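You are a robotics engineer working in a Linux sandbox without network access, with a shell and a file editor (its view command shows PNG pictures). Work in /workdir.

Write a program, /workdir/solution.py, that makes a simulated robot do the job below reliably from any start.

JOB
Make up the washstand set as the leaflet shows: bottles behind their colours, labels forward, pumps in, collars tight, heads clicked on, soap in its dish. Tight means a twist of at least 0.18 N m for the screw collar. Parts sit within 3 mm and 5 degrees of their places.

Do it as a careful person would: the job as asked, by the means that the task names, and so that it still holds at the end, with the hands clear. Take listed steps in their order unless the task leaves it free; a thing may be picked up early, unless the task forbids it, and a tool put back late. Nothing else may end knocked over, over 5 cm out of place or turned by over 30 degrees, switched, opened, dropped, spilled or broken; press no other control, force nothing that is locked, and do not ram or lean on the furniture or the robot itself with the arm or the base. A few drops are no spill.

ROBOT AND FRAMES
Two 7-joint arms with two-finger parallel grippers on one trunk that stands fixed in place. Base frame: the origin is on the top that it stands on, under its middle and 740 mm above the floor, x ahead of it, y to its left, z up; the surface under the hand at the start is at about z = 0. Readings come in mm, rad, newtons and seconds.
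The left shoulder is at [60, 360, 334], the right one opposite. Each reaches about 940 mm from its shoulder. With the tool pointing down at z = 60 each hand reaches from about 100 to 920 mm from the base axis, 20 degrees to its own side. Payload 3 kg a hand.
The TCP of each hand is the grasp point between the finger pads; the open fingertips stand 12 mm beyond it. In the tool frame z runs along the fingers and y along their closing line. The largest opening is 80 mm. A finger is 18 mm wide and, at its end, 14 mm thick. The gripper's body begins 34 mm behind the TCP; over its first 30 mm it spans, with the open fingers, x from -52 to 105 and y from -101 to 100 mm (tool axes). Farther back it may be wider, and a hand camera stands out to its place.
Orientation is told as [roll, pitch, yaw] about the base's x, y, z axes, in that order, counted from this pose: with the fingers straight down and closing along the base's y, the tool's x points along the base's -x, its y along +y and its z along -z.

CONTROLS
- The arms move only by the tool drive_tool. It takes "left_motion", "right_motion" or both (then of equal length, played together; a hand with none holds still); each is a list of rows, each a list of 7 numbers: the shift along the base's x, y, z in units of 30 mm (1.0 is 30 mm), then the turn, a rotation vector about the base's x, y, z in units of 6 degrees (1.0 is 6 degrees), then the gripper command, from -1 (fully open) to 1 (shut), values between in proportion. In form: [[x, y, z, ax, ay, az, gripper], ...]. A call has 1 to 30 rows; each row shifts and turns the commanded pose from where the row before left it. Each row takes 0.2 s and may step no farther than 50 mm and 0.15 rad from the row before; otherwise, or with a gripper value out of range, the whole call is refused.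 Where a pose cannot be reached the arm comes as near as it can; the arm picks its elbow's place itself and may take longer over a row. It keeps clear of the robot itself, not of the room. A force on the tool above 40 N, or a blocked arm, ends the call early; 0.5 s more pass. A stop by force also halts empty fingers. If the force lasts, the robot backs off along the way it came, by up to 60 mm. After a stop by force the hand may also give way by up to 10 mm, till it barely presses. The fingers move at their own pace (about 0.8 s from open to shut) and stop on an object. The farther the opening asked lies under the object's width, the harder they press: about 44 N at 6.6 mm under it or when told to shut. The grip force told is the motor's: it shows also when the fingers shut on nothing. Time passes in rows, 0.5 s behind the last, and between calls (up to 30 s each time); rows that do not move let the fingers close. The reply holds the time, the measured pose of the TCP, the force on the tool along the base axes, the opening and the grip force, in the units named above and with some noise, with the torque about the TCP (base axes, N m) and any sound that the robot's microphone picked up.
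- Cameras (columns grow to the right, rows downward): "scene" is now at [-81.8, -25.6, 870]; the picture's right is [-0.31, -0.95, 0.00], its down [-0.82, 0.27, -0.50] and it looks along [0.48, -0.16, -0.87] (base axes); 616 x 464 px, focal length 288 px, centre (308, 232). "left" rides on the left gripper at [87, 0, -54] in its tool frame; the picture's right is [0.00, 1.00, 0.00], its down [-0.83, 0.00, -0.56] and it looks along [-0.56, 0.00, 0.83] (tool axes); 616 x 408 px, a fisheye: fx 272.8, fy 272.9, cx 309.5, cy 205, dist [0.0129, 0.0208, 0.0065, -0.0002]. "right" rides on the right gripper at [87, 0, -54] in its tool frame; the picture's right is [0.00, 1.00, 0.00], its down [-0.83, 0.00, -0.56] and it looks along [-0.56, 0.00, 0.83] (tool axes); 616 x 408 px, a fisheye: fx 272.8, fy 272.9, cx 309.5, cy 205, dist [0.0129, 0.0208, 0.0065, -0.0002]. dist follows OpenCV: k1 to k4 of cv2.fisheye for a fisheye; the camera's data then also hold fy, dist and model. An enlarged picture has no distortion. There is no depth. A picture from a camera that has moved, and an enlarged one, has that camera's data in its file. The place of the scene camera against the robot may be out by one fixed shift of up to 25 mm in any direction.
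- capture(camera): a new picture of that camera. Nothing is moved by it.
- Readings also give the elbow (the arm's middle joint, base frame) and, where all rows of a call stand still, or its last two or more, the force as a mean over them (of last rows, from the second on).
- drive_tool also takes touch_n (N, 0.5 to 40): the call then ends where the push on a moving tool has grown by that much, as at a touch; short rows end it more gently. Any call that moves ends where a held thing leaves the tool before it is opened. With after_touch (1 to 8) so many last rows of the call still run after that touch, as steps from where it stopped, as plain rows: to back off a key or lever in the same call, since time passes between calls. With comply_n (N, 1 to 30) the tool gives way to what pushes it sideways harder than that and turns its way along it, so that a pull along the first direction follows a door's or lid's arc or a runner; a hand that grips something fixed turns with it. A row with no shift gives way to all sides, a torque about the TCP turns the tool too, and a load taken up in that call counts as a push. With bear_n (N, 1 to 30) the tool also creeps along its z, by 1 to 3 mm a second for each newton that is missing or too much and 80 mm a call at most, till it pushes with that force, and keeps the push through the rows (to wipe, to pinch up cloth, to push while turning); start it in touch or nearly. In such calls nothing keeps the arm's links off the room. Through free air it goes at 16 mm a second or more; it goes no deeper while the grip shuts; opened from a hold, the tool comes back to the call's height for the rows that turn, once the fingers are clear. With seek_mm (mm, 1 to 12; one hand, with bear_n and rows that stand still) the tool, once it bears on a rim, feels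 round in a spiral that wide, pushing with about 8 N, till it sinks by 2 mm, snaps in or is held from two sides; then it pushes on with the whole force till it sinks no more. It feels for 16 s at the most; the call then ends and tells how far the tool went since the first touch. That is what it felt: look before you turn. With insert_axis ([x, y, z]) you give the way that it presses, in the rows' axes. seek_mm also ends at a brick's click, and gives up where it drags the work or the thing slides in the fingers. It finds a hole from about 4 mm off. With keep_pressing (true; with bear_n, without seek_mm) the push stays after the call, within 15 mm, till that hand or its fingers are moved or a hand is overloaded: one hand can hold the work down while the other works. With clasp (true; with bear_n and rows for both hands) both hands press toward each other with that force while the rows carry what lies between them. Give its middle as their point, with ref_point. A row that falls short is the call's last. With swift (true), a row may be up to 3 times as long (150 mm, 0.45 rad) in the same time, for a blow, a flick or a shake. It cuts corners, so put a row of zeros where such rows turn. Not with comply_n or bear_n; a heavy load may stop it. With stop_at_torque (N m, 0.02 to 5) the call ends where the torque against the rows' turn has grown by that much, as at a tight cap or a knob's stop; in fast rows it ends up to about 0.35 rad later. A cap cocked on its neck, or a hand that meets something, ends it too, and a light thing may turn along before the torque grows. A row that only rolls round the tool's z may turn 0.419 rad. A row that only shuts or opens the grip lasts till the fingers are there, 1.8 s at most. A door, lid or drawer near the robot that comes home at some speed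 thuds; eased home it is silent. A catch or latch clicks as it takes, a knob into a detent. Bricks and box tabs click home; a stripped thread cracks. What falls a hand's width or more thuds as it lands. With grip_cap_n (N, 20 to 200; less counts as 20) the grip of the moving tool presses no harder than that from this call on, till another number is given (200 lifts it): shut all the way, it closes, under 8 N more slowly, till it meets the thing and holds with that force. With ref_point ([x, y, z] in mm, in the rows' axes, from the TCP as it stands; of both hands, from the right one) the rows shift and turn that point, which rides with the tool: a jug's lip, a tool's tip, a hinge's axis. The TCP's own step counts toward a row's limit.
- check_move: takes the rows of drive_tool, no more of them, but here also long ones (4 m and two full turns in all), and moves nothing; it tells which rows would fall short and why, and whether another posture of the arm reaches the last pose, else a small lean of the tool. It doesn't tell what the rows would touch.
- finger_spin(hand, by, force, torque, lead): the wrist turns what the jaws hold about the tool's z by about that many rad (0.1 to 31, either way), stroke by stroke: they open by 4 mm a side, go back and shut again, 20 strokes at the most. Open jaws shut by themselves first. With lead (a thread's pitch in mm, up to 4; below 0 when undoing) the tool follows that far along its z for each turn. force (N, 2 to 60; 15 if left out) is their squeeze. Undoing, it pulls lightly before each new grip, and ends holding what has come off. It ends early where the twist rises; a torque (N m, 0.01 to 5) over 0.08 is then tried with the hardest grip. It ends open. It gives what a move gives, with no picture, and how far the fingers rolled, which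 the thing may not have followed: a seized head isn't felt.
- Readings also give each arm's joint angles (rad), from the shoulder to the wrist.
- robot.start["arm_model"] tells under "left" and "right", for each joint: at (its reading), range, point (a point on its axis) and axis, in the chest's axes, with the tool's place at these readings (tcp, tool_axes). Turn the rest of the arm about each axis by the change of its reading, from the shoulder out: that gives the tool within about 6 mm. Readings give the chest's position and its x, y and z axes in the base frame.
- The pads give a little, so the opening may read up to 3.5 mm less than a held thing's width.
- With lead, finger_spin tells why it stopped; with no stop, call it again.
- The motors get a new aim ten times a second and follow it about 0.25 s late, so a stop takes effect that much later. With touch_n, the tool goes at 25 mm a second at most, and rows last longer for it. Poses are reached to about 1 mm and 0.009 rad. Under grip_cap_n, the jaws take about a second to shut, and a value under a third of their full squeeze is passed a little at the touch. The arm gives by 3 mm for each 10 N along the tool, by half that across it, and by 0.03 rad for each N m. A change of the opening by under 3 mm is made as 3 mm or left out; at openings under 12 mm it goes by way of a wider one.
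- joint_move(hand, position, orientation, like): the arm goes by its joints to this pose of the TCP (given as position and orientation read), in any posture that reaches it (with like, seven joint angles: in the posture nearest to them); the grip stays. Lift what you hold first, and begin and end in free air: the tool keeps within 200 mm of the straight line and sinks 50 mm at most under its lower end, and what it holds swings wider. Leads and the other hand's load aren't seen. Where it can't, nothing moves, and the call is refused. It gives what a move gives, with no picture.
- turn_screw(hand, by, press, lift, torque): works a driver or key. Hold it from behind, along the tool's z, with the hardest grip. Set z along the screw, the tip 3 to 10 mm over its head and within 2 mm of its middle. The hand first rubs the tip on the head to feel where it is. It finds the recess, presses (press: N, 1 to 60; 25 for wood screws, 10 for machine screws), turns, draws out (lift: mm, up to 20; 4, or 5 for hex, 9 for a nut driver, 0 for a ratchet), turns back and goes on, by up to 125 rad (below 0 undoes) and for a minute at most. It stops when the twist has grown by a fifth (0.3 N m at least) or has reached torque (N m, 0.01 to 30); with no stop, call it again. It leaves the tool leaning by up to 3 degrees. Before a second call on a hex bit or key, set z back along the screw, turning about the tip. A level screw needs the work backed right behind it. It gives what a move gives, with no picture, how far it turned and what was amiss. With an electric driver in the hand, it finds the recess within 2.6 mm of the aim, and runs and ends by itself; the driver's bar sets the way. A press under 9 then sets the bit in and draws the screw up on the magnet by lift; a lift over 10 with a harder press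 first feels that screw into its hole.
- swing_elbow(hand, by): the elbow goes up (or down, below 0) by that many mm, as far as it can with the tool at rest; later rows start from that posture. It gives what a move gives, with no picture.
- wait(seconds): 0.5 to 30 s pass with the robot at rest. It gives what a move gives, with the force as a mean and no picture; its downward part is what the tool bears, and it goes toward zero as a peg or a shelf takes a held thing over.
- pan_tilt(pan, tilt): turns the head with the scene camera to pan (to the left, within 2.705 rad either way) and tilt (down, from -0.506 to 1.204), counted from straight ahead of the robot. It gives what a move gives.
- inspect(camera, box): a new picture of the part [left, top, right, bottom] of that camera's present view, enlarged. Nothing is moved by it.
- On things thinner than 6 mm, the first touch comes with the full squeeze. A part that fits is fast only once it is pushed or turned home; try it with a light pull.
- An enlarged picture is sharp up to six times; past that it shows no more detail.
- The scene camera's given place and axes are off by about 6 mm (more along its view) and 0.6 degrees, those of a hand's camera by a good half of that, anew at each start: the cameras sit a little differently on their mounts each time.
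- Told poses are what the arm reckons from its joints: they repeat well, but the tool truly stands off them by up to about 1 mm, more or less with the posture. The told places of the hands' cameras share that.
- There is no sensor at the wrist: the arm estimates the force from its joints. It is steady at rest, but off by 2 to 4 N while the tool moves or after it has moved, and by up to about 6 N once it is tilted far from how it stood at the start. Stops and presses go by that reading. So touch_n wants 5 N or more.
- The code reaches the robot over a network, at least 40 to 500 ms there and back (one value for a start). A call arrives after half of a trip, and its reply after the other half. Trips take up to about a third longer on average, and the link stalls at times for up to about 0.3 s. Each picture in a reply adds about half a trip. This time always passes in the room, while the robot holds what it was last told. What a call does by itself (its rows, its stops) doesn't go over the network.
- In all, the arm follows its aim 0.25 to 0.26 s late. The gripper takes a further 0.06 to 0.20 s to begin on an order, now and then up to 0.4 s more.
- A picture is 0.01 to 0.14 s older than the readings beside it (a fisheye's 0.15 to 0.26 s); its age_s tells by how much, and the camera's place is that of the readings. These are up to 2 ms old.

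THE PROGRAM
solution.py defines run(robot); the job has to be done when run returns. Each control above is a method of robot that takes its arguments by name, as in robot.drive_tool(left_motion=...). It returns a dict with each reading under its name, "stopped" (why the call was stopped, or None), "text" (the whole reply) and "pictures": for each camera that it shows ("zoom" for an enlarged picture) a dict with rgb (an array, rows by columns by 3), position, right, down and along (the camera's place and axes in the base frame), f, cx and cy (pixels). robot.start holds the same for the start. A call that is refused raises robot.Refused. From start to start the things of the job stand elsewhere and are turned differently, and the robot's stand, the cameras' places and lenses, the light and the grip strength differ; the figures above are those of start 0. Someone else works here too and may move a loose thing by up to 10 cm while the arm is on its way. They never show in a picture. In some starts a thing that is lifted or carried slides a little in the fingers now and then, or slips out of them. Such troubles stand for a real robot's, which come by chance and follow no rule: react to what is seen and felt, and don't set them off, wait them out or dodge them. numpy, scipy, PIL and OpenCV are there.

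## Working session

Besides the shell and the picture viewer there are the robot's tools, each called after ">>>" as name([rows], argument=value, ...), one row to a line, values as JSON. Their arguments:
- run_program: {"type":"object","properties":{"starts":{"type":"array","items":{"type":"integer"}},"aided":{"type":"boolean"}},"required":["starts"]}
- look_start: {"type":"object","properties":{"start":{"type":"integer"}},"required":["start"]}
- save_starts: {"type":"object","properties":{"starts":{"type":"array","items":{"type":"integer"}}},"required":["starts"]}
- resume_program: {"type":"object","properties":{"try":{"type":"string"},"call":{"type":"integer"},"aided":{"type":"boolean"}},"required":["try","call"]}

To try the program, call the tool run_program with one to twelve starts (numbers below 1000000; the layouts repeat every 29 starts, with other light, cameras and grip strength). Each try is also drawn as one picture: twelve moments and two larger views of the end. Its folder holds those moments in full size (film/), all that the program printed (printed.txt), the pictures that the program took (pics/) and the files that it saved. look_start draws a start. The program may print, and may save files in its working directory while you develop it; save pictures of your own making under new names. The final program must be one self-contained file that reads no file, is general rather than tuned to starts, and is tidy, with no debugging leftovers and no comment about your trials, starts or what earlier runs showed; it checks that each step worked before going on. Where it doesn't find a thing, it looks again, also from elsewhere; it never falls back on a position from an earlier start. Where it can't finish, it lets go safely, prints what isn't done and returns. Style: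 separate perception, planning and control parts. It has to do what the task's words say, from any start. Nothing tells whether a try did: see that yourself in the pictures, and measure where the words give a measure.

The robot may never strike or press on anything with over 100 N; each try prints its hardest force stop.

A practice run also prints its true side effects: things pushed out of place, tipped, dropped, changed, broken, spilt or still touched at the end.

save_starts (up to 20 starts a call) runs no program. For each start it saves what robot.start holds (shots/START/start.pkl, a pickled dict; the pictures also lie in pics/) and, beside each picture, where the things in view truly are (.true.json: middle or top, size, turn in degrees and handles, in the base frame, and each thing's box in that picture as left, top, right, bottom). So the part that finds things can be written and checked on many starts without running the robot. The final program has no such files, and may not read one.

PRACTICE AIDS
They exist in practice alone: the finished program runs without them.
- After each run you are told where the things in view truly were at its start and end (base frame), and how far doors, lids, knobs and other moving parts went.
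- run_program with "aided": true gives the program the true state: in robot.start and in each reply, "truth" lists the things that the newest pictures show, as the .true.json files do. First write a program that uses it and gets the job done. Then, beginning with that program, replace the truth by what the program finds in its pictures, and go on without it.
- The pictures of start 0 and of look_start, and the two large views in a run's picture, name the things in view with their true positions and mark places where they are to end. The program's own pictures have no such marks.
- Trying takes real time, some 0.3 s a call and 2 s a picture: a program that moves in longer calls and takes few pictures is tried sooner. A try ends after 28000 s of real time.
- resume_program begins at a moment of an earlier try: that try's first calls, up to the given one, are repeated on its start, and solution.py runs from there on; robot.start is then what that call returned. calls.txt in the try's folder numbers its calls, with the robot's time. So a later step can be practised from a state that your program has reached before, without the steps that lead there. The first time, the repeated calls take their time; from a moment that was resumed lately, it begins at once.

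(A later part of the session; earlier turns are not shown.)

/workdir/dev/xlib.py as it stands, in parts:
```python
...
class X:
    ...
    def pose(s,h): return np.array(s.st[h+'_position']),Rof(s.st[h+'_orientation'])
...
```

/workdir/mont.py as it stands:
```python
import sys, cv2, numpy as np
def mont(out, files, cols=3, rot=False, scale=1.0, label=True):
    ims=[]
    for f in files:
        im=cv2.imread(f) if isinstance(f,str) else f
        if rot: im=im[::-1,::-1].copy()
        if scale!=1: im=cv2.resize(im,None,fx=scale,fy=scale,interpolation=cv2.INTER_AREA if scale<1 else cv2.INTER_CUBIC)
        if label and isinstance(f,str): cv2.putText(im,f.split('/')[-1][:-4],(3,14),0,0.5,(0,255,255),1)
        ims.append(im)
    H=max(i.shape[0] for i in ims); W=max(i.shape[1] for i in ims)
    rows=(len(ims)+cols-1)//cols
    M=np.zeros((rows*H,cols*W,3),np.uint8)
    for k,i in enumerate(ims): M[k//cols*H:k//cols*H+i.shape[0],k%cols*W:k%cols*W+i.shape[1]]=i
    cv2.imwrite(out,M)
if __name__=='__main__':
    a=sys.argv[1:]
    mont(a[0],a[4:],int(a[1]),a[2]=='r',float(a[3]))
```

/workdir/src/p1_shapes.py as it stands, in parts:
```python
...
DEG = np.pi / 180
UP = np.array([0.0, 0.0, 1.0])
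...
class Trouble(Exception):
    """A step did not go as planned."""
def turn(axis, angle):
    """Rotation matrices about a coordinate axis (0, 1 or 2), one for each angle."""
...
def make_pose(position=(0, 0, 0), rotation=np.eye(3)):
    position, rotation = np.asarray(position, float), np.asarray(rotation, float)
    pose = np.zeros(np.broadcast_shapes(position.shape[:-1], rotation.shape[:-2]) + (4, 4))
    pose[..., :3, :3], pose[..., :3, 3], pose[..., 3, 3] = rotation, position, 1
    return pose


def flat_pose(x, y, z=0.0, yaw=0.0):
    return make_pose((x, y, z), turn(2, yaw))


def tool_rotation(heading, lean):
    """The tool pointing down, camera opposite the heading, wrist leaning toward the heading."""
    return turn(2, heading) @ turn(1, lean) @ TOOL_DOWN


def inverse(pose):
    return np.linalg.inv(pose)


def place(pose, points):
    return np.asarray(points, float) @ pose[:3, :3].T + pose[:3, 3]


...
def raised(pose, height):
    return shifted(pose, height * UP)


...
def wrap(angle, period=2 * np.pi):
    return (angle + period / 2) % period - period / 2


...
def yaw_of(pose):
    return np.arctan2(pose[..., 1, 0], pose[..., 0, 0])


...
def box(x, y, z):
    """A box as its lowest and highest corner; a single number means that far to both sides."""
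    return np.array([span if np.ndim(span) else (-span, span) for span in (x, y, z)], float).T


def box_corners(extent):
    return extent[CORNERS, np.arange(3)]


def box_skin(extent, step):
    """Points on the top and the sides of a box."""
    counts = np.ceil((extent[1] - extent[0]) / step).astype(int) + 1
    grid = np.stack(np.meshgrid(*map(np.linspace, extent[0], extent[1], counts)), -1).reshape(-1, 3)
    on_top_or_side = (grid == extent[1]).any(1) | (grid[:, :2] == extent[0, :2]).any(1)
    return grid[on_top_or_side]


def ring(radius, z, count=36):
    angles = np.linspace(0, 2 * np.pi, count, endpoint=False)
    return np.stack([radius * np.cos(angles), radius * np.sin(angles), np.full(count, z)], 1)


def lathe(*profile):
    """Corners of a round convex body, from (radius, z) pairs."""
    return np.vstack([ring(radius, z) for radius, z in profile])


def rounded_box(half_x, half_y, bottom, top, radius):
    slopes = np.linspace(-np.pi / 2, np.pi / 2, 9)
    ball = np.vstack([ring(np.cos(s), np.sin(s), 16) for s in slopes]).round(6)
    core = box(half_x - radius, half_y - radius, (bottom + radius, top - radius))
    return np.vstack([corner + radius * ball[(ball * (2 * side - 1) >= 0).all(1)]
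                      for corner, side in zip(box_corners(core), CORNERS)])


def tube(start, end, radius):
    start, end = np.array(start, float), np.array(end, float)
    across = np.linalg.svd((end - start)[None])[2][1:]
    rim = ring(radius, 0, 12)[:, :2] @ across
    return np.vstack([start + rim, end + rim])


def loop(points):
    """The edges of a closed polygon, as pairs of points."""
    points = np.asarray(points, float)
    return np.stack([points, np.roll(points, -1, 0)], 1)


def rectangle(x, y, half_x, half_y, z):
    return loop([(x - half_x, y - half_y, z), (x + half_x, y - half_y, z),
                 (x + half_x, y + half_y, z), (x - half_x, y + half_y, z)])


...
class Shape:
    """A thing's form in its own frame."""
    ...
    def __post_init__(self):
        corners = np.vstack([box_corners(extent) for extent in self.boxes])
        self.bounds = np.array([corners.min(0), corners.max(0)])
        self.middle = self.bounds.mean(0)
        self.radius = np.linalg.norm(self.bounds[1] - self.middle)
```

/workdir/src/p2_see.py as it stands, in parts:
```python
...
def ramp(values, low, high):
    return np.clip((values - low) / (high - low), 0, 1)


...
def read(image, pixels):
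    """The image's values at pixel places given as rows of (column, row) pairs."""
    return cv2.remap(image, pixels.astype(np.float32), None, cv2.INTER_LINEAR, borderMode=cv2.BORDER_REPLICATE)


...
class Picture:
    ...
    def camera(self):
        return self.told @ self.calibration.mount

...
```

View /workdir/tmp/a.png

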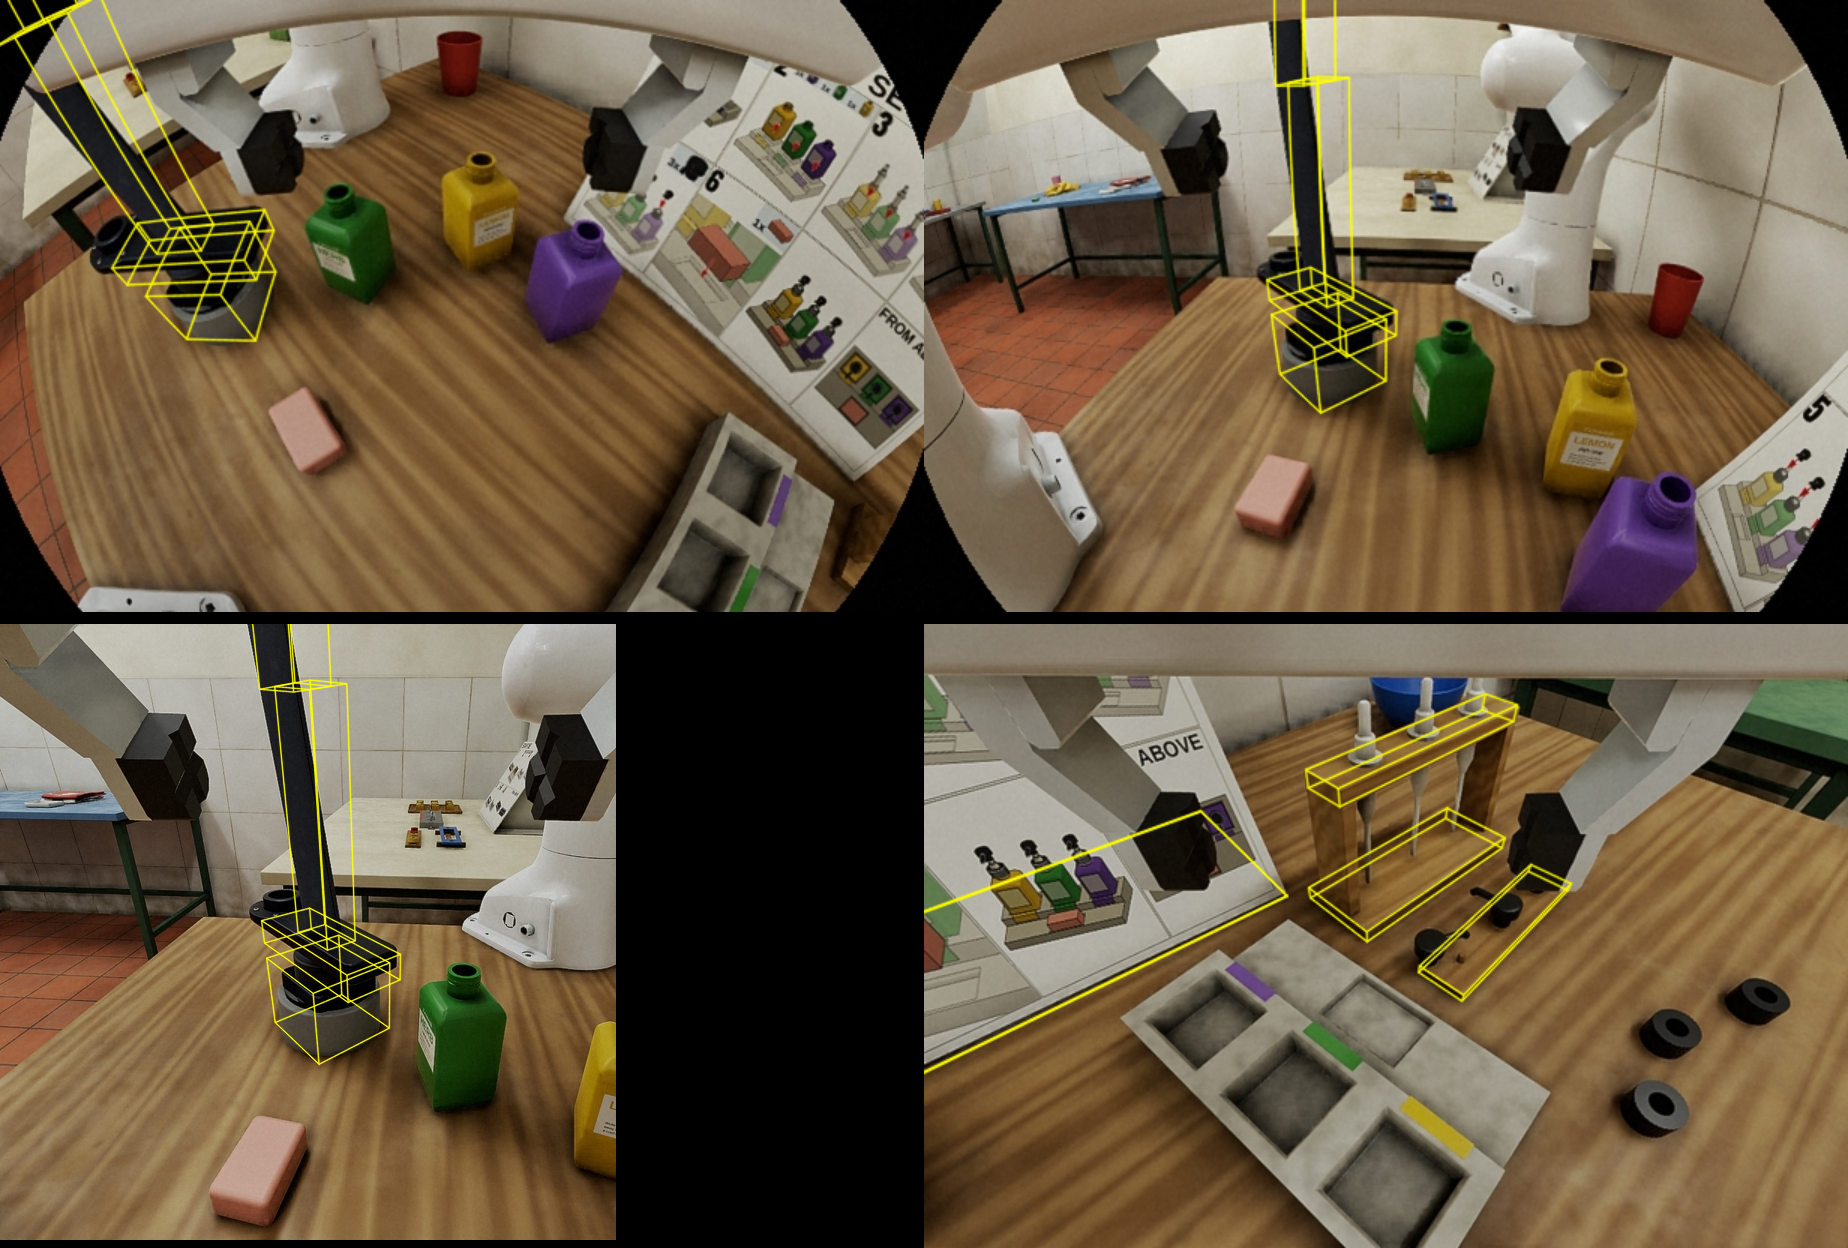

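```bash
cd /workdir; df -h . | tail -1; ls runs/005_start0/pics | head -12; python3 - <<'E'
import pickle,cv2,numpy as np,glob
L=pickle.load(open('/workdir/runs/005_start0/log.pkl','rb'))
fs=sorted(glob.glob('/workdir/runs/005_start0/pics/*zoom*.png'))
print(len(fs),len(L),fs[:3]); print(np.abs(cv2.imread(fs[0])[:,:,::-1].astype(int)-L[0]['pic']['rgb']).max())
print(L[0]['st']['text'])
E
cat > src/p1b_models.py <<'E'


def rounded_square(half, radius, z):
    quarter = np.linspace(0, np.pi / 2, 7)
    arc = np.stack([half - radius * (1 - np.cos(quarter)), half - radius * (1 - np.sin(quarter)), np.full(7, z)], 1)
    return np.vstack([arc @ turn(2, k * np.pi / 2).T for k in range(4)])


def finger_boxes(opening, margin=0.0):
    half, grow = opening / 2, np.array([[-margin], [margin]])
    return [np.sort(extent * (1, side, 1), 0) + grow for side in (-1, 1) for extent in (
        box(9.5, (half, half + 15), (-6, 12)),
        box(10, (half + 4, half + 21), (-18, -6)),
        box(10.5, (half + 10, half + 27), (-34, -18)))]


# The hand without its fingers, in the tool frame: body, block, camera on its stalk, wrist.
HAND_BOXES = [box(21, 102, (-60, -34)), box(29, 105, (-125, -60)), box((-52, 0), 19, (-82, -43)),
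              box((0, 80), 6, (-98, -64)), box((74, 110), 14, (-82, -45)),
              box(45, (-90, 45), (-160, -108)), box(45, 45, (-300, -160))]


def hand_screens(opening):
    """What of the hand hides things from its own camera."""
    return finger_boxes(opening, 1.3) + [box((-30, 22), 105, (-110, -33))]


# The caddy's front is its -y side; so are a bottle's label and a head's spout.
POCKET_X, POCKET_Y, POCKET_FLOOR = (-80.0, 0.0, 80.0), 35.4, 12.0
MARK_Y, BLOCK_TOP, LEDGE_TOP = -2.0, 36.0, 18.2
DISH = flat_pose(0, -45, 10)
STAND_HOLES, STAND_TOP = (-60.0, 0.0, 60.0), 124.0
BOARD_TOP = 8.0
NECK_TOP = 113.0             # this and the next heights count from the bottle's foot
STEM_TOP = NECK_TOP + 34.0
COLLAR_LOOSE, COLLAR_TIGHT = 107.5, 100.0
HEAD_HOME = 138.5
THREAD_PITCH = 2.9

CADDY = Shape(
    pieces=[], boxes=[box(122, (-6.3, 73), (0, BLOCK_TOP)), box(122, (-73, -6.3), (0, LEDGE_TOP))],
    creases=np.vstack([rectangle(0, 33.35, 122, 39.65, BLOCK_TOP)[1:], rectangle(0, -49, 122, 24, LEDGE_TOP)[[0, 1, 3]],
                       rectangle(0, DISH[1, 3], 34.65, 23.7, LEDGE_TOP),
                       *[rectangle(x, POCKET_Y, 28.2, 28.2, BLOCK_TOP) for x in POCKET_X]]))
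BOTTLE = Shape(
    pieces=[np.vstack([rounded_square(*level) for level in (
        (22, 1, 0), (24.8, 2.5, 1.5), (26, 3.6, 5), (26, 3.6, 83.5), (24.9, 3.6, 88), (21, 3.6, 93))]),
        lathe((11.9, 93), (11.9, NECK_TOP))],
    boxes=[box(26, 26, (0, 91)), box(12, 12, (91, NECK_TOP))], creases=loop(ring(8.9, NECK_TOP)))
INSERT = Shape(
    pieces=[lathe((12.15, 0), (12.15, 2.6)), lathe((7, 2.6), (7, 14.5), (6, 15.5)), lathe((4, 15.5), (4, 32.6), (3.1, 33.9)),
            lathe((7.8, 0), (7.8, -34.5), (2.65, -48)), lathe((2.65, -48), (2.65, -105))],
    boxes=[box(12, 12, (0, 2.6)), box(7, 7, (-45, 15.5)), box(4, 4, (-105, 34))])
COLLAR = Shape(pieces=[lathe((15.85, 0), (15.95, 18.4))], boxes=[box(15, 15, (0, 18.4))], creases=loop(ring(7.8, 18.4)))
HEAD = Shape(
    pieces=[lathe((7.8, 0), (7.8, 11.8)), lathe((12.2, 11.8), (12.7, 12.3), (12.7, 22), (12.2, 22.7), (6, 23.7)),
            tube((0, 0, 17.8), (0, -30.7, 17.8), 3.25), tube((0, -29.7, 18.3), (0, -34.4, 13.6), 2.95)],
    boxes=[box(7.8, 7.8, (0, 12)), box(12, 12, (12, 24)), box(3.3, (-36, 0), (12, 21))])
SOAP = Shape(pieces=[rounded_box(31.05, 20.1, 0, 23.8, 5.2)], boxes=[box(31, 20, (0, 24))])
STAND = Shape([], [box(100, 40, (0, 10)), box(100, 18, (0, STAND_TOP))])
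LEAFLET = Shape([], [box(212, 98 * (1 - level / 10) + 2, (26.5 * level, 26.5 * (level + 1))) for level in range(10)])
WALL = Shape([], [box(380, (70, 72), (0, 700))])      # a bound for the wall behind the leaflet, in its frame
MAST = Shape([], [box(44, 44, (0, 80)), box((-110, 74), 30, (75, 105)), box((-55, 12), 20, (100, 300)),
                  box((-80, -15), 22, (300, 500)), box((-130, -40), 40, (500, 900))])
ARM_FOOT = Shape([], [box((-155, 0), 97, (0, 40)), box((-140, 0), 75, (0, 140)), box(70, 35, (0, 400)),
                      box(35, 70, (0, 400)), box(56, 56, (0, 400))])


def resting(*turns_and_heights):
    return [make_pose(height * UP, rotation) for rotation, height in turns_and_heights]


@dataclass
class Kind:
    """How parts of one sort look, lie and may be gripped."""
    name: str
    shape: Shape
    grip_height: float       # of the pads' middle, on the part's axis
    tip_floor: float         # the fingertips stay above this height on the part
    widths: dict             # width between the pads for each heading (degrees) of the hand on the part
    symmetry: int            # the part fits its place after a turn by this many degrees; 0: after any
    look_alike: int          # its outline is the same after a turn by this many degrees; 0: after any
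    rests: list              # how it lies on a flat top: upright first, if it can stand


ALL_ROUND = range(0, 360, 15)
BOTTLES = Kind('bottle', BOTTLE, 82, 72, dict.fromkeys((0, 90, 180, 270), 52), 360, 90,
               resting((np.eye(3), 0), (turn(1, 90 * DEG), 26)))
INSERTS = Kind('pump', INSERT, 13.5, 4.2, dict.fromkeys(ALL_ROUND, 14), 0, 0,
               resting((turn(1, 84.8 * DEG), 12.1)))
COLLARS = Kind('collar', COLLAR, 15, 3.5, dict.fromkeys(ALL_ROUND, 32), 0, 0,
               resting((np.eye(3), 0), (turn(1, 90 * DEG), 16)))
HEADS = Kind('head', HEAD, 17, 3.5, {base + off: 25.4 for base in (90, 270) for off in (-36, -24, -12, 0, 12, 24, 36)},
             360, 360, resting((np.eye(3), 0)))
SOAPS = Kind('soap', SOAP, 19, 10, {0: 40, 90: 62, 180: 40, 270: 62}, 180, 180, resting((np.eye(3), 0)))


@dataclass(eq=False)
class Thing:
    name: str
    shape: Shape
    pose: np.ndarray
    colour: str = None
    kind: Kind = None

    @property
    def middle(self):
        return place(self.pose, self.shape.middle)

    @property
    def screen(self):
        return self.pose, self.shape.boxes
E
python3 - <<'E'
import re
s=open('/workdir/src/p1_shapes.py').read()
s=s.replace("""        self.radius = np.linalg.norm(self.bounds[1] - self.middle)
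""","""        self.radius = np.linalg.norm(self.bounds[1] - self.middle)
        self.skin = np.vstack([box_skin(extent, np.clip(self.radius / 14, 6, 24)) for extent in self.boxes])
""")
open('/workdir/src/p1_shapes.py','w').write(s)
E
cat > src/p4_plan.py <<'E'


# ======================================================================================
# Planning
# ======================================================================================

SHOULDER = np.array([60.0, -360.0, 334.0])
JOINT_RANGE = np.array([[-2.862, -1.728, -2.862, 0.105, -2.862, -0.576, -3.648],
                        [2.862, 1.728, 2.862, 3.037, 2.862, 3.124, 2.077]])
JOINT_RESERVE = np.array([0.1, 0.1, 0.1, 0.025, 0.1, 0.1, 0.1])
PAD_DEPTH = 3.0              # the pads' middle lies this far beyond the TCP
FAR = 60.0                   # clearances beyond this count alike


def azimuth_of(points):
    return np.arctan2(points[..., 1] - SHOULDER[1], points[..., 0] - SHOULDER[0])


def radius_of(points):
    return np.linalg.norm(points[..., :2] - SHOULDER[:2], axis=-1)


def heading_of(tool):
    return np.arctan2(-tool[..., 0, 1], tool[..., 1, 1])


def arm_frames(joints):
    """The tool's pose, and each joint's axis and a point on it, for rows of joint angles."""
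    rotation, point = np.eye(3), np.broadcast_to(SHOULDER, joints.shape[:-1] + (3,))
    links = {2: (82.5, 0, 316), 3: (-82.5, 0, 384), 5: (-88, 0, 207)}
    axes, points = [], []
    for index, axis in enumerate((2, 1, 2, 1, 2, 1, 2)):
        rotation = rotation @ turn(axis, joints[..., index])
        axes.append(rotation[..., axis])
        points.append(point)
        point = point + rotation @ np.array(links.get(index, (0, 0, 0)), float)
    return make_pose(point, rotation), np.stack(axes, -2), np.stack(points, -2)


def postures(tools, swivel=0.0):
    """Joint angles that reach the tool poses with the elbow up, and how far they stay inside their ranges."""
    tip, back = tools[:, :3, 3], -tools[:, :3, 2]
    azimuth = azimuth_of(tip + 207 * back)
    outward = turn(2, azimuth)[:, :, 0]
    lean = np.arctan2((back * outward).sum(1), back[:, 2])
    wrist = tip + 207 * back - 88 * (outward * np.cos(lean)[:, None] - UP * np.sin(lean)[:, None]) - SHOULDER
    span, upper, lower = np.clip(np.linalg.norm(wrist, axis=1), 205, 710), 326.6, 392.8
    joints = np.zeros((len(tools), 7))
    joints[:, 0], joints[:, 2] = azimuth - swivel * 0.9, swivel
    joints[:, 1] = (np.arctan2((wrist * outward).sum(1), wrist[:, 2]) - 0.255
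                    - np.arccos((span ** 2 + upper ** 2 - lower ** 2) / (2 * span * upper)))
    joints[:, 3] = np.arccos((span ** 2 - upper ** 2 - lower ** 2) / (2 * upper * lower)) + 0.467
    joints[:, 5] = np.pi - joints[:, 1] - joints[:, 3] + lean
    joints[:, 6] = azimuth - heading_of(tools)
    free = [0, 1, 3, 4, 5, 6]
    for _ in range(16):
        reached, axes, points = arm_frames(joints)
        error = np.hstack([(tip - reached[:, :3, 3]) / 200,
                           np.cross(reached[:, :3, :3], tools[:, :3, :3], axis=1).sum(2) / 2])
        rates = np.concatenate([np.cross(axes, reached[:, None, :3, 3] - points) / 200, axes], 2)[:, free]
        step = np.linalg.solve(rates @ rates.transpose(0, 2, 1) + 1e-4 * np.eye(6), rates @ error[..., None])[..., 0]
        joints[:, free] += step / np.maximum(1, 2.5 * abs(step).max(1))[:, None]
    middle = JOINT_RANGE.mean(0)
    joints = middle + wrap(joints - middle)
    spare = (np.minimum(joints - JOINT_RANGE[0], JOINT_RANGE[1] - joints) - JOINT_RESERVE).min(1)
    return joints, np.where(abs(error).max(1) < 2e-3, spare, -1.0)


def box_gaps(tools, boxes, points):
    """For each tool pose, the least distance from the boxes that ride on it to the points."""
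    gaps = np.full(len(tools), FAR)
    boxes = np.array(boxes, np.float32)
    low, high = boxes[:, 0].min(0) - FAR, boxes[:, 1].max(0) + FAR
    for index, tool in enumerate(tools):
        local = ((points - tool[:3, 3]) @ tool[:3, :3]).astype(np.float32)
        local = local[((local > low) & (local < high)).all(1)]
        if len(local):
            beyond = np.maximum(boxes[:, 0, None] - local, local - boxes[:, 1, None])
            gaps[index] = min(FAR, (np.linalg.norm(np.maximum(beyond, 0), axis=2) + np.minimum(beyond.max(2), 0)).min())
    return gaps


def table_gaps(tools, boxes):
    corners = np.vstack([box_corners(extent) for extent in boxes])
    return (tools[:, 2, :3] @ corners.T).min(1) + tools[:, 2, 3]


class Obstacles:
    """The things that the arm has to miss. Hosts are those that the fingers work on."""

    def __init__(self, things, hosts=()):
        def skins(group):
            return np.vstack([np.zeros((0, 3))] + [place(thing.pose, thing.shape.skin) for thing in group])
        self.all = skins(things)
        self.foreign = skins(thing for thing in things if thing not in hosts)
        self.tall = self.all[(self.all[:, 2] > 90) & (radius_of(self.all) > 110)]

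    def clearance(self, tools, joints, opening, load=None):
        """The least gap from fingers, hand, forearm and load (its grasp and boxes) to anything."""
        fingers = finger_boxes(opening)
        gaps = [box_gaps(tools, fingers, self.foreign), table_gaps(tools, fingers) + 3,
                box_gaps(tools, HAND_BOXES, self.all), table_gaps(tools, HAND_BOXES)]
        if load:
            carried = tools @ inverse(load[0])
            gaps += [box_gaps(carried, load[1], self.foreign), table_gaps(carried, load[1])]
        points = arm_frames(joints)[2]
        for share, radius in ((0, 85), (0.3, 75), (0.6, 65)):
            centres = points[:, 4] + share * (points[:, 3] - points[:, 4])
            squares = (centres ** 2).sum(1)[:, None] + (self.tall ** 2).sum(1) - 2 * centres @ self.tall.T
            gaps += [np.sqrt(squares.min(1)) - radius, centres[:, 2] - radius]
        return np.min(gaps, 0)

    def costs(self, tools, opening, rises=(0,), least=2.5):
        """How awkward each tool pose is, also when lifted by the rises; inf where it can't be had."""
        costs = np.zeros(len(tools))
        for rise in rises:
            live = np.flatnonzero(np.isfinite(costs))
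            joints, spare = postures(raised(tools[live], rise))
            gaps = np.full(len(live), -1.0)
            if (spare > 0).any():
                gaps[spare > 0] = self.clearance(raised(tools[live], rise)[spare > 0], joints[spare > 0], opening)
            awkward = 3 * ramp(spare, 0.1, 0) + 30 / np.maximum(gaps, 1) + 0.5 * abs(joints[:, 4])
            costs[live] = np.where(gaps > least, np.maximum(costs[live], awkward), np.inf)
        return costs


@dataclass
class Grasps:
    """Ways to hold a part. Those of one family are alike once the part is in its place."""
    poses: np.ndarray        # the tool in the part's frame
    widths: np.ndarray
    families: np.ndarray
    costs: np.ndarray


def grasps_of(kind, upright):
    leans = (-30, -20, -10, 0, 10, 20, 27, 34, 41, 48, 54) if upright else range(-80, 81, 10)
    rows = []
    for (heading, width), lean, depth in itertools.product(kind.widths.items(), leans, (0,) if upright else (0, 4)):
        rotation = tool_rotation(heading * DEG, lean * DEG)
        height = max(kind.grip_height, kind.tip_floor + 9 * np.cos(lean * DEG) + 9.5 * abs(np.sin(lean * DEG)))
        family = (heading % kind.symmetry if kind.symmetry else 0) * 10000 + (lean + 90) * 10 + depth
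        awry = abs(wrap(heading - 90, 180)) / 30 if kind is HEADS else 0
        rows.append((make_pose(height * UP - (PAD_DEPTH + depth) * rotation[:, 2], rotation), width, family,
                     (lean / 18) ** 2 * upright + depth / 2 + awry))
    return Grasps(*map(np.array, zip(*rows)))


def grasp_costs(obstacles, grasps, pose, play, rises, wanted=None):
    """The cost of each grasp on a part at this pose, with the fingers so much wider than the part."""
    tools = pose @ grasps.poses
    usable = (abs(tools[:, 2, 1]) < 0.3) & (tools[:, 2, 2] < -0.1) & (True if wanted is None else wanted)
    costs = np.full(len(tools), np.inf)
    for width in set(grasps.widths[usable]):
        group = usable & (grasps.widths == width)
        costs[group] = obstacles.costs(tools[group], min(80, width + play), rises)
    return costs


def best_pairs(grasps, pick_costs, put_costs):
    """(cost, grasp to pick with, grasp to put down with) for each family, the cheapest first."""
    pairs = []
    for family in set(grasps.families):
        members = np.flatnonzero(grasps.families == family)
        pick, put = members[pick_costs[members].argmin()], members[put_costs[members].argmin()]
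        pairs.append((pick_costs[pick] + put_costs[put] + grasps.costs[pick], pick, put))
    return sorted(pair for pair in pairs if np.isfinite(pair[0]))


def joint_samples(waypoints):
    """Closely spaced postures along straight joint moves through the waypoints."""
    legs = [np.linspace(a, b, 2 + int(max(abs(b - a)[:6].max() / 0.05, abs(b - a)[6] / 0.2)))
            for a, b in zip(waypoints, waypoints[1:])]
    return np.vstack(legs)


def plan_route(obstacles, start, goal, opening, load=None):
    """Postures that lead from the start posture to the goal posture, over the things if need be."""
    ends = np.array([start, goal])
    tools = arm_frames(ends)[0]
    allowed = obstacles.clearance(tools, ends, opening, load)
    best, best_margin = None, -8.0
    for height, reach in [(0, 0)] + list(itertools.product((130, 190, 250, 310, 370, 430), (700, 430))):
        waypoints = [start, goal]
        if height:
            overs = tools.copy()
            overs[:, 2, 3] = np.maximum(overs[:, 2, 3], height)
            radii = radius_of(overs[:, :3, 3])
            overs[:, :2, 3] = SHOULDER[:2] + (overs[:, :2, 3] - SHOULDER[:2]) * (np.minimum(radii, reach) / radii)[:, None]
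            joints, spare = postures(overs)
            for push in (25, 25, 25, 25):
                overs[spare < 0, :3, 3] += push * turn(2, azimuth_of(overs[spare < 0, :3, 3]))[:, :, 0]
                joints, spare = postures(overs)
            if (spare < 0).any():
                continue
            waypoints = [start, *joints, goal]
        samples = joint_samples(waypoints)
        path = arm_frames(samples)[0]
        from_ends = np.linalg.norm(path[:, None, :3] - tools[:, :3], axis=2) @ (100, 100, 0, 1)
        wanted = np.minimum(25, (0.7 * allowed + 0.1 * from_ends - 2).min(1))
        margin = (obstacles.clearance(path, samples, opening, load) - wanted).min()
        if margin > best_margin:
            best, best_margin = waypoints, margin
        if margin >= 0:
            break
    if best is None:
        raise Trouble('no free way for the arm')
    return best


def view_poses(target, distance, headings, leans):
    """Tool poses from which the camera has the target in the part of its view that is free of the fingers."""
    rotations = np.array([tool_rotation(heading, lean) for heading in headings for lean in leans])
    sight = np.array([-np.sin(24 * DEG), 0, np.cos(24 * DEG)])
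    return make_pose(target - rotations @ (CAMERA_IN_TOOL[:3, 3] + distance * sight), rotations)
E
cat > dev/base.py <<'E'
import sys,pickle,json,glob,os,time; sys.path.insert(0,'.')
for f in sorted(glob.glob('src/p*.py'),key=lambda f:f.split('/')[1].split('_')[0]): exec(compile(open(f).read(),f,'exec'))
from mont import mont
np.set_printoptions(precision=2,suppress=True,linewidth=200)
def layout(s):
    T={}
    for c in ('scene','left','right'):
        j=json.load(open(f'shots/{s}/pics/000_{c}.true.json')); j=j if isinstance(j,list) else j.get('things',j)
        for t in j: T[(t['name'],tuple(t['centre']))]=t
    return list(T.values())
def true_pose(t):
    n=t['name']; x,y,z=t['centre']; a=t['yaw']*DEG
    if 'pump head' in n: return flat_pose(x-11.5*np.sin(a),y+11.5*np.cos(a),z-12,a)
    if 'insert' in n: return flat_pose(x,y,z+35.5,a)
    return flat_pose(x,y,t['foot_top_z'][0],a)
def true_things(ts):
    out=[]
    for t in ts:
        n=t['name']; T=true_pose(t)
        if 'caddy' in n: out.append(Thing('caddy',CADDY,T,'pale'))
        elif 'bottle' in n: out.append(Thing(n.split()[0]+' bottle',BOTTLE,T,n.split()[0],BOTTLES))
        elif 'insert' in n: out.append(Thing('pump',INSERT,T,'pale',INSERTS))
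        elif 'collar' in n: out.append(Thing('collar',COLLAR,T,'black',COLLARS))
        elif 'pump head' in n: out.append(Thing('head',HEAD,T,'black',HEADS))
        elif 'soap' in n: out.append(Thing('soap',SOAP,T,'pink',SOAPS))
        elif 'leaflet' in n: out+=[Thing('leaflet',LEAFLET,T),Thing('wall',WALL,T)]
    ins=[t for t in out if t.kind is INSERTS]
    if len(ins)==3: out.append(Thing('stand',STAND,flat_pose(*np.mean([t.pose[:2,3] for t in ins],0),0,yaw_of(ins[0].pose))))
    return out+[Thing('mast',MAST,np.eye(4)),Thing('arm foot',ARM_FOOT,flat_pose(*SHOULDER[:2]))]
E
cat > dev/t_plan.py <<'E'
exec(open('dev/base.py').read())
def desc(T): return f"h{np.degrees(wrap(heading_of(T)-azimuth_of(T[:3,3]))):.0f}"
for s in map(int,sys.argv[1:]) if sys.argv[1:] else range(20):
    t0=time.time(); things=true_things(layout(s)); C=[t for t in things if t.name=='caddy'][0]; line=[]
    stacks=[[] for _ in range(3)]
    def do(part,goal,hosts):
        g=grasps_of(part.kind,True)
        pick=grasp_costs(Obstacles(things,[part]+[t for t in things if t.name=='stand' and part.kind is INSERTS]),g,part.pose,16,(0,60))
        put=grasp_costs(Obstacles([t for t in things if t is not part],hosts),g,goal,10,(0,50,100))
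        p=best_pairs(g,pick,put); part0=part.pose; part.pose=goal
        if not p: line.append(f"{part.name[:6]}:NONE(pick {np.isfinite(pick).sum()} put {np.isfinite(put).sum()})"); return
        c,i,j=p[0]; line.append(f"{part.name[:1]}:{(g.families[i]%10000)//10-90}/{c:.0f}")
    for k,col in enumerate(('yellow','green','purple')):
        b=[t for t in things if t.colour==col][0]; do(b,C.pose@flat_pose(POCKET_X[k],POCKET_Y,12),[]); stacks[k].append(b)
    for kind,z in ((INSERTS,NECK_TOP),(COLLARS,COLLAR_LOOSE),(HEADS,HEAD_HOME)):
        for k,p in enumerate([t for t in things if t.kind is kind]):
            do(p,raised(stacks[k][0].pose,z),stacks[k]); stacks[k].append(p)
    do([t for t in things if t.kind is SOAPS][0],C.pose@DISH,[])
    print(s,' '.join(line),f'{time.time()-t0:.1f}s',flush=True)
E
python3 dev/t_plan.py
```

```text
/dev/vda        252G  1.7G   80G   3% /
000_left.json
000_left.png
000_right.json
000_right.png
000_scene.json
000_scene.png
007_zoom.json
007_zoom.png
012_zoom.json
012_zoom.png
016_zoom.json
016_zoom.png
24 24 ['/workdir/runs/005_start0/pics/007_zoom.png', '/workdir/runs/005_start0/pics/012_zoom.png', '/workdir/runs/005_start0/pics/016_zoom.png']
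0
2.75 times; it has an f, cx and cy of its own
0 y:20/8 g:0/7 p:0/7 p:-10/3 p:0/3 p:0/3 c:10/7 c:0/6 c:0/6 h:-20/8 h:0/5 h:0/3 soap:NONE(pick 1 put 0) 8.3s
1 y:20/8 g:0/6 purple:NONE(pick 8 put 11) p:20/4 p:0/3 p:0/3 c:20/8 c:0/6 c:0/6 h:20/6 h:0/4 h:0/3 s:41/27 8.2s
2 y:0/6 g:10/11 p:10/12 p:0/2 p:0/3 p:-20/4 c:10/7 c:0/6 c:20/8 h:0/5 h:0/5 h:27/8 soap:NONE(pick 9 put 1) 8.0s
3 y:0/7 green :NONE(pick 15 put 0) purple:NONE(pick 14 put 0) p:10/3 p:-20/4 p:34/6 c:10/7 c:20/8 c:34/10 h:10/5 h:20/7 h:34/8 soap:NONE(pick 3 put 3) 6.4s
4 y:0/6 g:0/6 purple:NONE(pick 16 put 3) p:0/2 p:0/3 p:-10/3 c:0/6 c:0/6 c:10/7 h:0/3 h:10/6 h:10/3 s:41/20 8.4s
5 y:-10/10 green :NONE(pick 5 put 4) p:34/12 p:0/2 p:10/3 p:20/4 c:0/6 c:-10/7 c:-20/8 h:10/15 head:NONE(pick 11 put 68) h:10/4 s:41/22 7.1s
6 y:0/6 green :NONE(pick 10 put 13) purple:NONE(pick 0 put 8) p:0/2 p:0/3 p:0/3 c:10/7 c:0/6 c:0/6 h:0/4 h:0/5 h:0/3 soap:NONE(pick 11 put 0) 8.5s
7 y:0/6 green :NONE(pick 2 put 4) p:10/12 p:0/2 p:0/3 p:-20/4 c:0/6 c:0/6 c:20/8 h:0/5 h:0/5 h:20/6 s:41/20 7.9s
8 y:0/6 green :NONE(pick 13 put 5) purple:NONE(pick 17 put 2) p:0/2 p:-10/3 p:20/4 c:0/6 c:10/7 c:20/8 h:10/5 h:10/3 h:-10/6 soap:NONE(pick 7 put 3) 7.3s
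9 y:0/7 green :NONE(pick 11 put 10) p:0/11 p:10/3 p:0/3 p:0/3 c:10/7 c:0/6 c:0/6 h:10/5 h:0/5 h:0/3 soap:NONE(pick 0 put 2) 8.7s
10 y:0/6 green :NONE(pick 5 put 10) p:0/9 p:0/2 p:0/3 p:0/3 c:20/8 c:0/6 c:0/6 h:0/5 h:0/3 h:0/3 soap:NONE(pick 1 put 0) 7.9s
11 y:0/6 green :NONE(pick 0 put 8) p:0/8 p:0/2 p:0/3 p:-10/3 c:0/6 c:0/6 c:10/7 h:0/4 h:0/5 h:10/4 soap:NONE(pick 5 put 1) 7.5s
12 y:27/11 g:27/9 p:10/8 p:34/6 p:-20/4 p:-10/3 collar:NONE(pick 0 put 32) c:34/11 c:-20/9 h:27/8 h:20/6 h:10/4 soap:NONE(pick 0 put 1) 4.6s
13 y:-20/9 g:20/10 p:10/8 p:-20/4 p:-20/4 p:10/3 collar:NONE(pick 0 put 63) c:41/12 c:-10/7 h:20/11 h:-20/5 h:10/4 soap:NONE(pick 0 put 0) 5.1s
14 y:20/8 green :NONE(pick 6 put 13) p:0/6 p:20/4 p:0/3 p:0/3 c:20/8 c:0/6 c:0/6 h:-20/5 h:34/17 h:0/3 s:-20/14 7.3s
15 y:41/10 g:41/11 p:0/6 p:34/6 p:-20/4 p:0/3 c:41/13 c:34/10 c:-10/7 head:NONE(pick 4 put 27) h:27/15 h:0/3 soap:NONE(pick 2 put 0) 5.6s
16 y:0/6 green :NONE(pick 11 put 6) p:0/6 p:0/2 p:0/3 p:0/3 c:0/6 c:0/6 c:0/6 h:0/4 h:0/3 h:0/3 soap:NONE(pick 5 put 0) 8.5s
17 y:0/6 g:0/6 p:0/7 p:0/2 p:0/3 p:10/3 c:41/12 c:41/12 c:20/8 head:NONE(pick 0 put 133) h:10/5 h:-10/5 soap:NONE(pick 7 put 0) 8.0s
18 y:0/6 green :NONE(pick 5 put 13) p:0/7 p:0/2 p:0/3 p:10/3 c:0/6 c:0/6 c:0/7 h:0/4 h:0/5 h:0/3 soap:NONE(pick 3 put 0) 8.5s
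19 y:27/9 g:10/12 p:0/8 p:20/4 p:0/3 p:0/3 c:20/8 c:0/6 c:0/6 head:NONE(pick 3 put 63) h:0/3 h:0/3 s:41/20 8.0s
```

```bash
cd /workdir; python3 - <<'E'
s=open('src/p1b_models.py').read()
s=s.replace("""MAST = Shape([], [box(44, 44, (0, 80)), box((-110, 74), 30, (75, 105)), box((-55, 12), 20, (100, 300)),
                  box((-80, -15), 22, (300, 500)), box((-130, -40), 40, (500, 900))])""","""MAST = Shape([], [box(42, 42, (0, 80)), box((-110, 74), 29, (75, 104))]
             + [box((-24 - z / 8, 26 - z / 9), 16 + z / 60, (z, z + 100)) for z in range(100, 900, 100)])""")
s=s.replace("SOAPS = Kind('soap', SOAP, 19, 10,","SOAPS = Kind('soap', SOAP, 18, 9,")
open('src/p1b_models.py','w').write(s)
s=open('dev/t_plan.py').read()
s=s.replace("for k,col in enumerate(('yellow','green','purple')):\n","order=sorted(range(3),key=lambda k:radius_of(place(C.pose,(POCKET_X[k],POCKET_Y,0))))\n    for k in order:\n        col=('yellow','green','purple')[k]\n")
s=s.replace("for k,p in enumerate([t for t in things if t.kind is kind]):","for k,p in zip(order,[t for t in things if t.kind is kind]):")
s=s.replace("C.pose@DISH","raised(C.pose@DISH,2.5)")
s=s.replace("part0=part.pose; part.pose=goal\n","""part0=part.pose
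        if not p and len(sys.argv)>1:
            for nm,T,cs,ob,play,rs in (('pick',part0,pick,Obstacles(things,[part]),16,(0,60)),('put',goal,put,Obstacles([t for t in things if t is not part],hosts),10,(0,50,100))):
                if np.isfinite(cs).sum()>3: continue
                print(' ',part.name,nm,'r',radius_of(T[:3,3]).round(),'az',np.degrees(azimuth_of(T[:3,3])).round())
                tools=T@g.poses; sp=np.min([postures(raised(tools,r))[1] for r in rs],0); q=postures(tools)[0]
                hs=np.degrees(wrap(heading_of(tools)-azimuth_of(T[:3,3]))).round()
                for h in sorted(set(hs))[::1 if len(set(hs))<6 else 2]:
                    print('   h',h,' '.join(f"{(g.families[i]%10000)//10-90}:{'-' if sp[i]<0 else int(ob.clearance(tools[i:i+1],q[i:i+1],min(80,g.widths[i]+play))[0])}" for i in np.flatnonzero(hs==h)))
        part.pose=goal
""")
open('dev/t_plan.py','w').write(s)
E
python3 dev/t_plan.py $(seq 0 19) > tmp/o.txt; grep -v '^ ' tmp/o.txt; grep -A60 -m1 -E '^10 ' tmp/o.txt | head -90
```

```text
0 y:20/8 g:0/7 p:0/7 p:-10/3 p:0/3 p:0/3 c:10/7 c:0/6 c:0/6 h:-20/8 h:0/5 h:0/3 soap:NONE(pick 1 put 0) 7.8s
1 y:20/8 g:0/6 purple:NONE(pick 8 put 11) p:20/4 p:0/3 p:0/3 c:20/8 c:0/6 c:0/6 h:20/6 h:0/4 h:0/3 s:54/23 7.2s
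2 p:20/8 g:10/12 y:0/6 p:20/4 p:0/3 p:0/3 c:20/8 c:0/6 c:0/6 h:20/7 h:0/5 h:0/3 soap:NONE(pick 11 put 3) 7.5s
3 purple:NONE(pick 14 put 9) g:27/13 y:10/8 p:-30/5 p:-20/4 p:-10/3 c:34/10 c:20/8 c:10/7 head:NONE(pick 10 put 43) h:20/7 h:-10/5 soap:NONE(pick 3 put 5) 6.1s
4 p:27/8 g:0/6 y:0/6 p:10/3 p:0/3 p:0/3 c:10/7 c:0/6 c:0/6 h:10/4 h:10/6 h:0/3 s:48/20 8.7s
5 p:34/9 green :NONE(pick 1 put 10) y:20/8 p:20/4 p:10/3 p:0/3 c:20/8 c:-10/7 c:0/6 head:NONE(pick 2 put 66) head:NONE(pick 11 put 68) h:0/3 s:41/18 7.7s
6 y:0/6 green :NONE(pick 10 put 13) purple:NONE(pick 0 put 8) p:0/2 p:0/3 p:0/3 c:10/7 c:0/6 c:0/6 h:0/4 h:0/5 h:0/3 soap:NONE(pick 11 put 1) 9.0s
7 p:20/8 green :NONE(pick 2 put 12) y:0/6 p:20/4 p:0/3 p:0/3 c:20/8 c:0/6 c:0/6 h:20/8 h:0/5 h:0/3 s:41/16 8.3s
8 p:20/10 green :NONE(pick 14 put 13) y:0/6 p:-20/4 p:-10/3 p:0/3 c:10/9 c:10/7 c:0/6 h:10/6 h:10/3 h:0/5 soap:NONE(pick 7 put 3) 8.0s
9 y:0/7 green :NONE(pick 11 put 10) p:0/11 p:10/3 p:0/3 p:0/3 c:10/7 c:0/6 c:0/6 h:10/5 h:0/5 h:0/3 soap:NONE(pick 0 put 2) 9.5s
10 g:10/10 p:0/9 y:0/7 p:0/2 p:0/3 p:0/3 c:20/8 c:0/6 c:0/6 h:0/5 h:0/3 h:0/3 soap:NONE(pick 1 put 0) 8.8s
11 p:0/7 green :NONE(pick 0 put 13) y:0/6 p:10/3 p:0/3 p:0/3 c:10/7 c:0/6 c:0/6 h:-10/6 h:0/5 h:0/3 soap:NONE(pick 5 put 3) 9.3s
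12 y:27/11 g:27/9 p:10/8 p:34/6 p:-20/4 p:-10/3 collar:NONE(pick 0 put 32) c:34/11 c:-20/9 h:27/8 h:20/6 h:10/4 soap:NONE(pick 0 put 1) 6.0s
13 y:-20/9 g:20/10 p:10/8 p:-20/4 p:-20/4 p:10/3 collar:NONE(pick 0 put 63) c:41/12 c:-10/7 h:20/11 h:-20/5 h:10/4 soap:NONE(pick 0 put 0) 6.8s
14 y:20/8 green :NONE(pick 6 put 13) p:0/6 p:20/4 p:0/3 p:0/3 c:20/8 c:0/6 c:0/6 h:-20/5 h:34/17 h:0/3 s:-20/12 8.1s
15 y:41/10 g:34/10 p:0/6 p:34/6 p:-20/4 p:0/3 c:41/13 c:34/10 c:-10/7 head:NONE(pick 4 put 27) h:27/15 h:0/3 soap:NONE(pick 2 put 0) 5.8s
16 p:0/6 g:20/8 y:0/7 p:0/2 p:0/3 p:0/3 c:0/6 c:0/6 c:0/6 h:0/4 h:0/3 h:0/3 soap:NONE(pick 5 put 0) 9.2s
17 p:0/7 g:0/7 y:0/7 p:10/3 p:0/3 p:0/3 c:41/12 c:41/12 c:20/8 head:NONE(pick 0 put 104) h:10/5 h:10/4 soap:NONE(pick 7 put 0) 8.5s
18 p:0/7 green :NONE(pick 5 put 10) y:0/7 p:10/3 p:0/3 p:0/3 c:0/7 c:0/6 c:0/6 h:0/5 h:0/5 h:0/3 soap:NONE(pick 3 put 0) 9.3s
19 y:27/9 g:10/12 p:0/8 p:20/4 p:0/3 p:0/3 c:20/8 c:0/6 c:0/6 head:NONE(pick 3 put 63) h:0/3 h:0/3 s:41/17 9.0s
10 g:10/10 p:0/9 y:0/7 p:0/2 p:0/3 p:0/3 c:20/8 c:0/6 c:0/6 h:0/5 h:0/3 h:0/3 soap:NONE(pick 1 put 0) 8.8s
  green bottle pick r 260.0 az 93.0
   h -111.0 -30:- -20:- -10:- 0:- 10:- 20:- 27:- 34:- 41:- 48:- 54:-
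   h -21.0 -30:- -20:- -10:- 0:- 10:- 20:-7 27:-15 34:-19 41:-27 48:-24 54:-24
   h 69.0 -30:- -20:- -10:- 0:- 10:- 20:- 27:-25 34:-25 41:-23 48:-22 54:-27
   h 159.0 -30:-23 -20:-20 -10:- 0:- 10:- 20:- 27:- 34:- 41:- 48:- 54:-
  soap put r 415.0 az 32.0
   h -105.0 -30:- -20:- -10:- 0:-12 10:-23 20:-25 27:-25 34:-25 41:-28 48:-28 54:-28
   h -15.0 -30:- -20:-18 -10:- 0:-29 10:-27 20:-18 27:-18 34:-24 41:-27 48:-27 54:-28
   h 75.0 -30:-25 -20:-25 -10:-23 0:-12 10:-14 20:-14 27:-6 34:-1 41:3 48:3 54:3
   h 165.0 -30:-17 -20:-13 -10:-27 0:-29 10:- 20:-13 27:- 34:- 41:- 48:- 54:-
11 p:0/7 green :NONE(pick 0 put 13) y:0/6 p:10/3 p:0/3 p:0/3 c:10/7 c:0/6 c:0/6 h:-10/6 h:0/5 h:0/3 soap:NONE(pick 5 put 3) 9.3s
  collar pick r 118.0 az -17.0
   h -178.0 -30:- -20:- -10:- 0:- 10:- 20:- 27:- 34:- 41:- 48:- 54:-
   h -148.0 -30:- -20:- -10:- 0:- 10:- 20:- 27:- 34:- 41:- 48:- 54:-
   h -118.0 -30:- -20:- -10:- 0:- 10:- 20:- 27:- 34:- 41:- 48:- 54:-
   h -88.0 -30:- -20:- -10:- 0:- 10:- 20:- 27:- 34:- 41:- 48:- 54:-
   h -58.0 -30:- -20:- -10:- 0:- 10:- 20:- 27:- 34:- 41:- 48:- 54:-
   h -28.0 -30:- -20:- -10:- 0:- 10:- 20:- 27:- 34:- 41:- 48:- 54:-7
   h 2.0 -30:- -20:- -10:- 0:- 10:- 20:- 27:- 34:- 41:- 48:-28 54:-27
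   h 32.0 -30:- -20:- -10:- 0:- 10:- 20:- 27:- 34:- 41:- 48:- 54:-28
   h 62.0 -30:- -20:- -10:- 0:- 10:- 20:- 27:- 34:- 41:- 48:- 54:-
   h 92.0 -30:- -20:- -10:- 0:- 10:- 20:- 27:- 34:- 41:- 48:- 54:-
   h 122.0 -30:- -20:- -10:- 0:- 10:- 20:- 27:- 34:- 41:- 48:- 54:-
   h 152.0 -30:- -20:- -10:- 0:- 10:- 20:- 27:- 34:- 41:- 48:- 54:-
  soap pick r 199.0 az 102.0
   h -103.0 -30:- -20:- -10:- 0:- 10:- 20:- 27:- 34:- 41:- 48:- 54:-
   h -13.0 -30:- -20:- -10:- 0:- 10:- 20:- 27:- 34:-29 41:-40 48:-39 54:-51
   h 77.0 -30:- -20:- -10:- 0:- 10:- 20:- 27:- 34:- 41:- 48:-4 54:-4
   h 167.0 -30:-27 -20:- -10:- 0:- 10:- 20:- 27:- 34:- 41:- 48:- 54:-
  soap put r 327.0 az 17.0
   h -124.0 -30:- -20:- -10:- 0:- 10:- 20:-18 27:- 34:- 41:- 48:- 54:-
   h -34.0 -30:- -20:- -10:- 0:-16 10:-14 20:-14 27:-6 34:-1 41:-19 48:-39 54:-42
   h 56.0 -30:- -20:-13 -10:- 0:-29 10:-27 20:-13 27:-13 34:-22 41:-27 48:-27 54:-28
   h 146.0 -30:-1 -20:4 -10:-2 0:-16 10:- 20:- 27:- 34:- 41:- 48:- 54:-
12 y:27/11 g:27/9 p:10/8 p:34/6 p:-20/4 p:-10/3 collar:NONE(pick 0 put 32) c:34/11 c:-20/9 h:27/8 h:20/6 h:10/4 soap:NONE(pick 0 put 1) 6.0s
  collar pick r 139.0 az -5.0
   h -177.0 -30:- -20:- -10:- 0:- 10:- 20:- 27:- 34:- 41:- 48:- 54:-
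   h -147.0 -30:- -20:- -10:- 0:- 10:- 20:- 27:- 34:- 41:- 48:- 54:-
   h -117.0 -30:- -20:- -10:- 0:- 10:- 20:- 27:- 34:- 41:- 48:- 54:-
   h -87.0 -30:- -20:- -10:- 0:- 10:- 20:- 27:- 34:- 41:- 48:- 54:-
   h -57.0 -30:- -20:- -10:- 0:- 10:- 20:- 27:- 34:- 41:- 48:- 54:-10
   h -27.0 -30:- -20:- -10:- 0:- 10:- 20:- 27:- 34:- 41:- 48:-28 54:-28
   h 3.0 -30:- -20:- -10:- 0:- 10:- 20:- 27:- 34:- 41:- 48:-25 54:-25
   h 33.0 -30:- -20:- -10:- 0:- 10:- 20:- 27:- 34:- 41:- 48:-25 54:-28
   h 63.0 -30:- -20:- -10:- 0:- 10:- 20:- 27:- 34:- 41:- 48:- 54:-28
   h 93.0 -30:- -20:- -10:- 0:- 10:- 20:- 27:- 34:- 41:- 48:- 54:-
   h 123.0 -30:- -20:- -10:- 0:- 10:- 20:- 27:- 34:- 41:- 48:- 54:-
   h 153.0 -30:- -20:- -10:- 0:- 10:- 20:- 27:- 34:- 41:- 48:- 54:-
  soap pick r 232.0 az 52.0
   h -138.0 -30:-7 -20:- -10:- 0:- 10:- 20:- 27:- 34:- 41:- 48:- 54:-
   h -48.0 -30:- -20:- -10:- 0:- 10:- 20:- 27:-19 34:-30 41:-38 48:-36 54:-43
   h 42.0 -30:- -20:- -10:- 0:- 10:- 20:- 27:-9 34:-7 41:-4 48:-1 54:2
   h 132.0 -30:-24 -20:- -10:- 0:- 10:- 20:- 27:- 34:- 41:- 48:- 54:-
  soap put r 358.0 az 17.0
   h -106.0 -30:- -20:- -10:- 0:-29 10:-27 20:- 27:- 34:- 41:-27 48:-27 54:-28
   h -16.0 -30:- -20:- -10:-27 0:-17 10:-14 20:-14 27:-6 34:-28 41:-39 48:-40 54:-49
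   h 74.0 -30:- -20:- -10:-27 0:-29 10:-27 20:-13 27:-13 34:-22 41:-27 48:-27 54:-28
   h 164.0 -30:-14 -20:-6 -10:-6 0:-17 10:-27 20:- 27:- 34:- 41:- 48:- 54:-
13 y:-20/9 g:20/10 p:10/8 p:-20/4 p:-20/4 p:10/3 collar:NONE(pick 0 put 63) c:41/12 c:-10/7 h:20/11 h:-20/5 h:10/4 soap:NONE(pick 0 put 0) 6.8s
14 y:20/8 green :NONE(pick 6 put 13) p:0/6 p:20/4 p:0/3 p:0/3 c:20/8 c:0/6 c:0/6 h:-20/5 h:34/17 h:0/3 s:-20/12 8.1s
```

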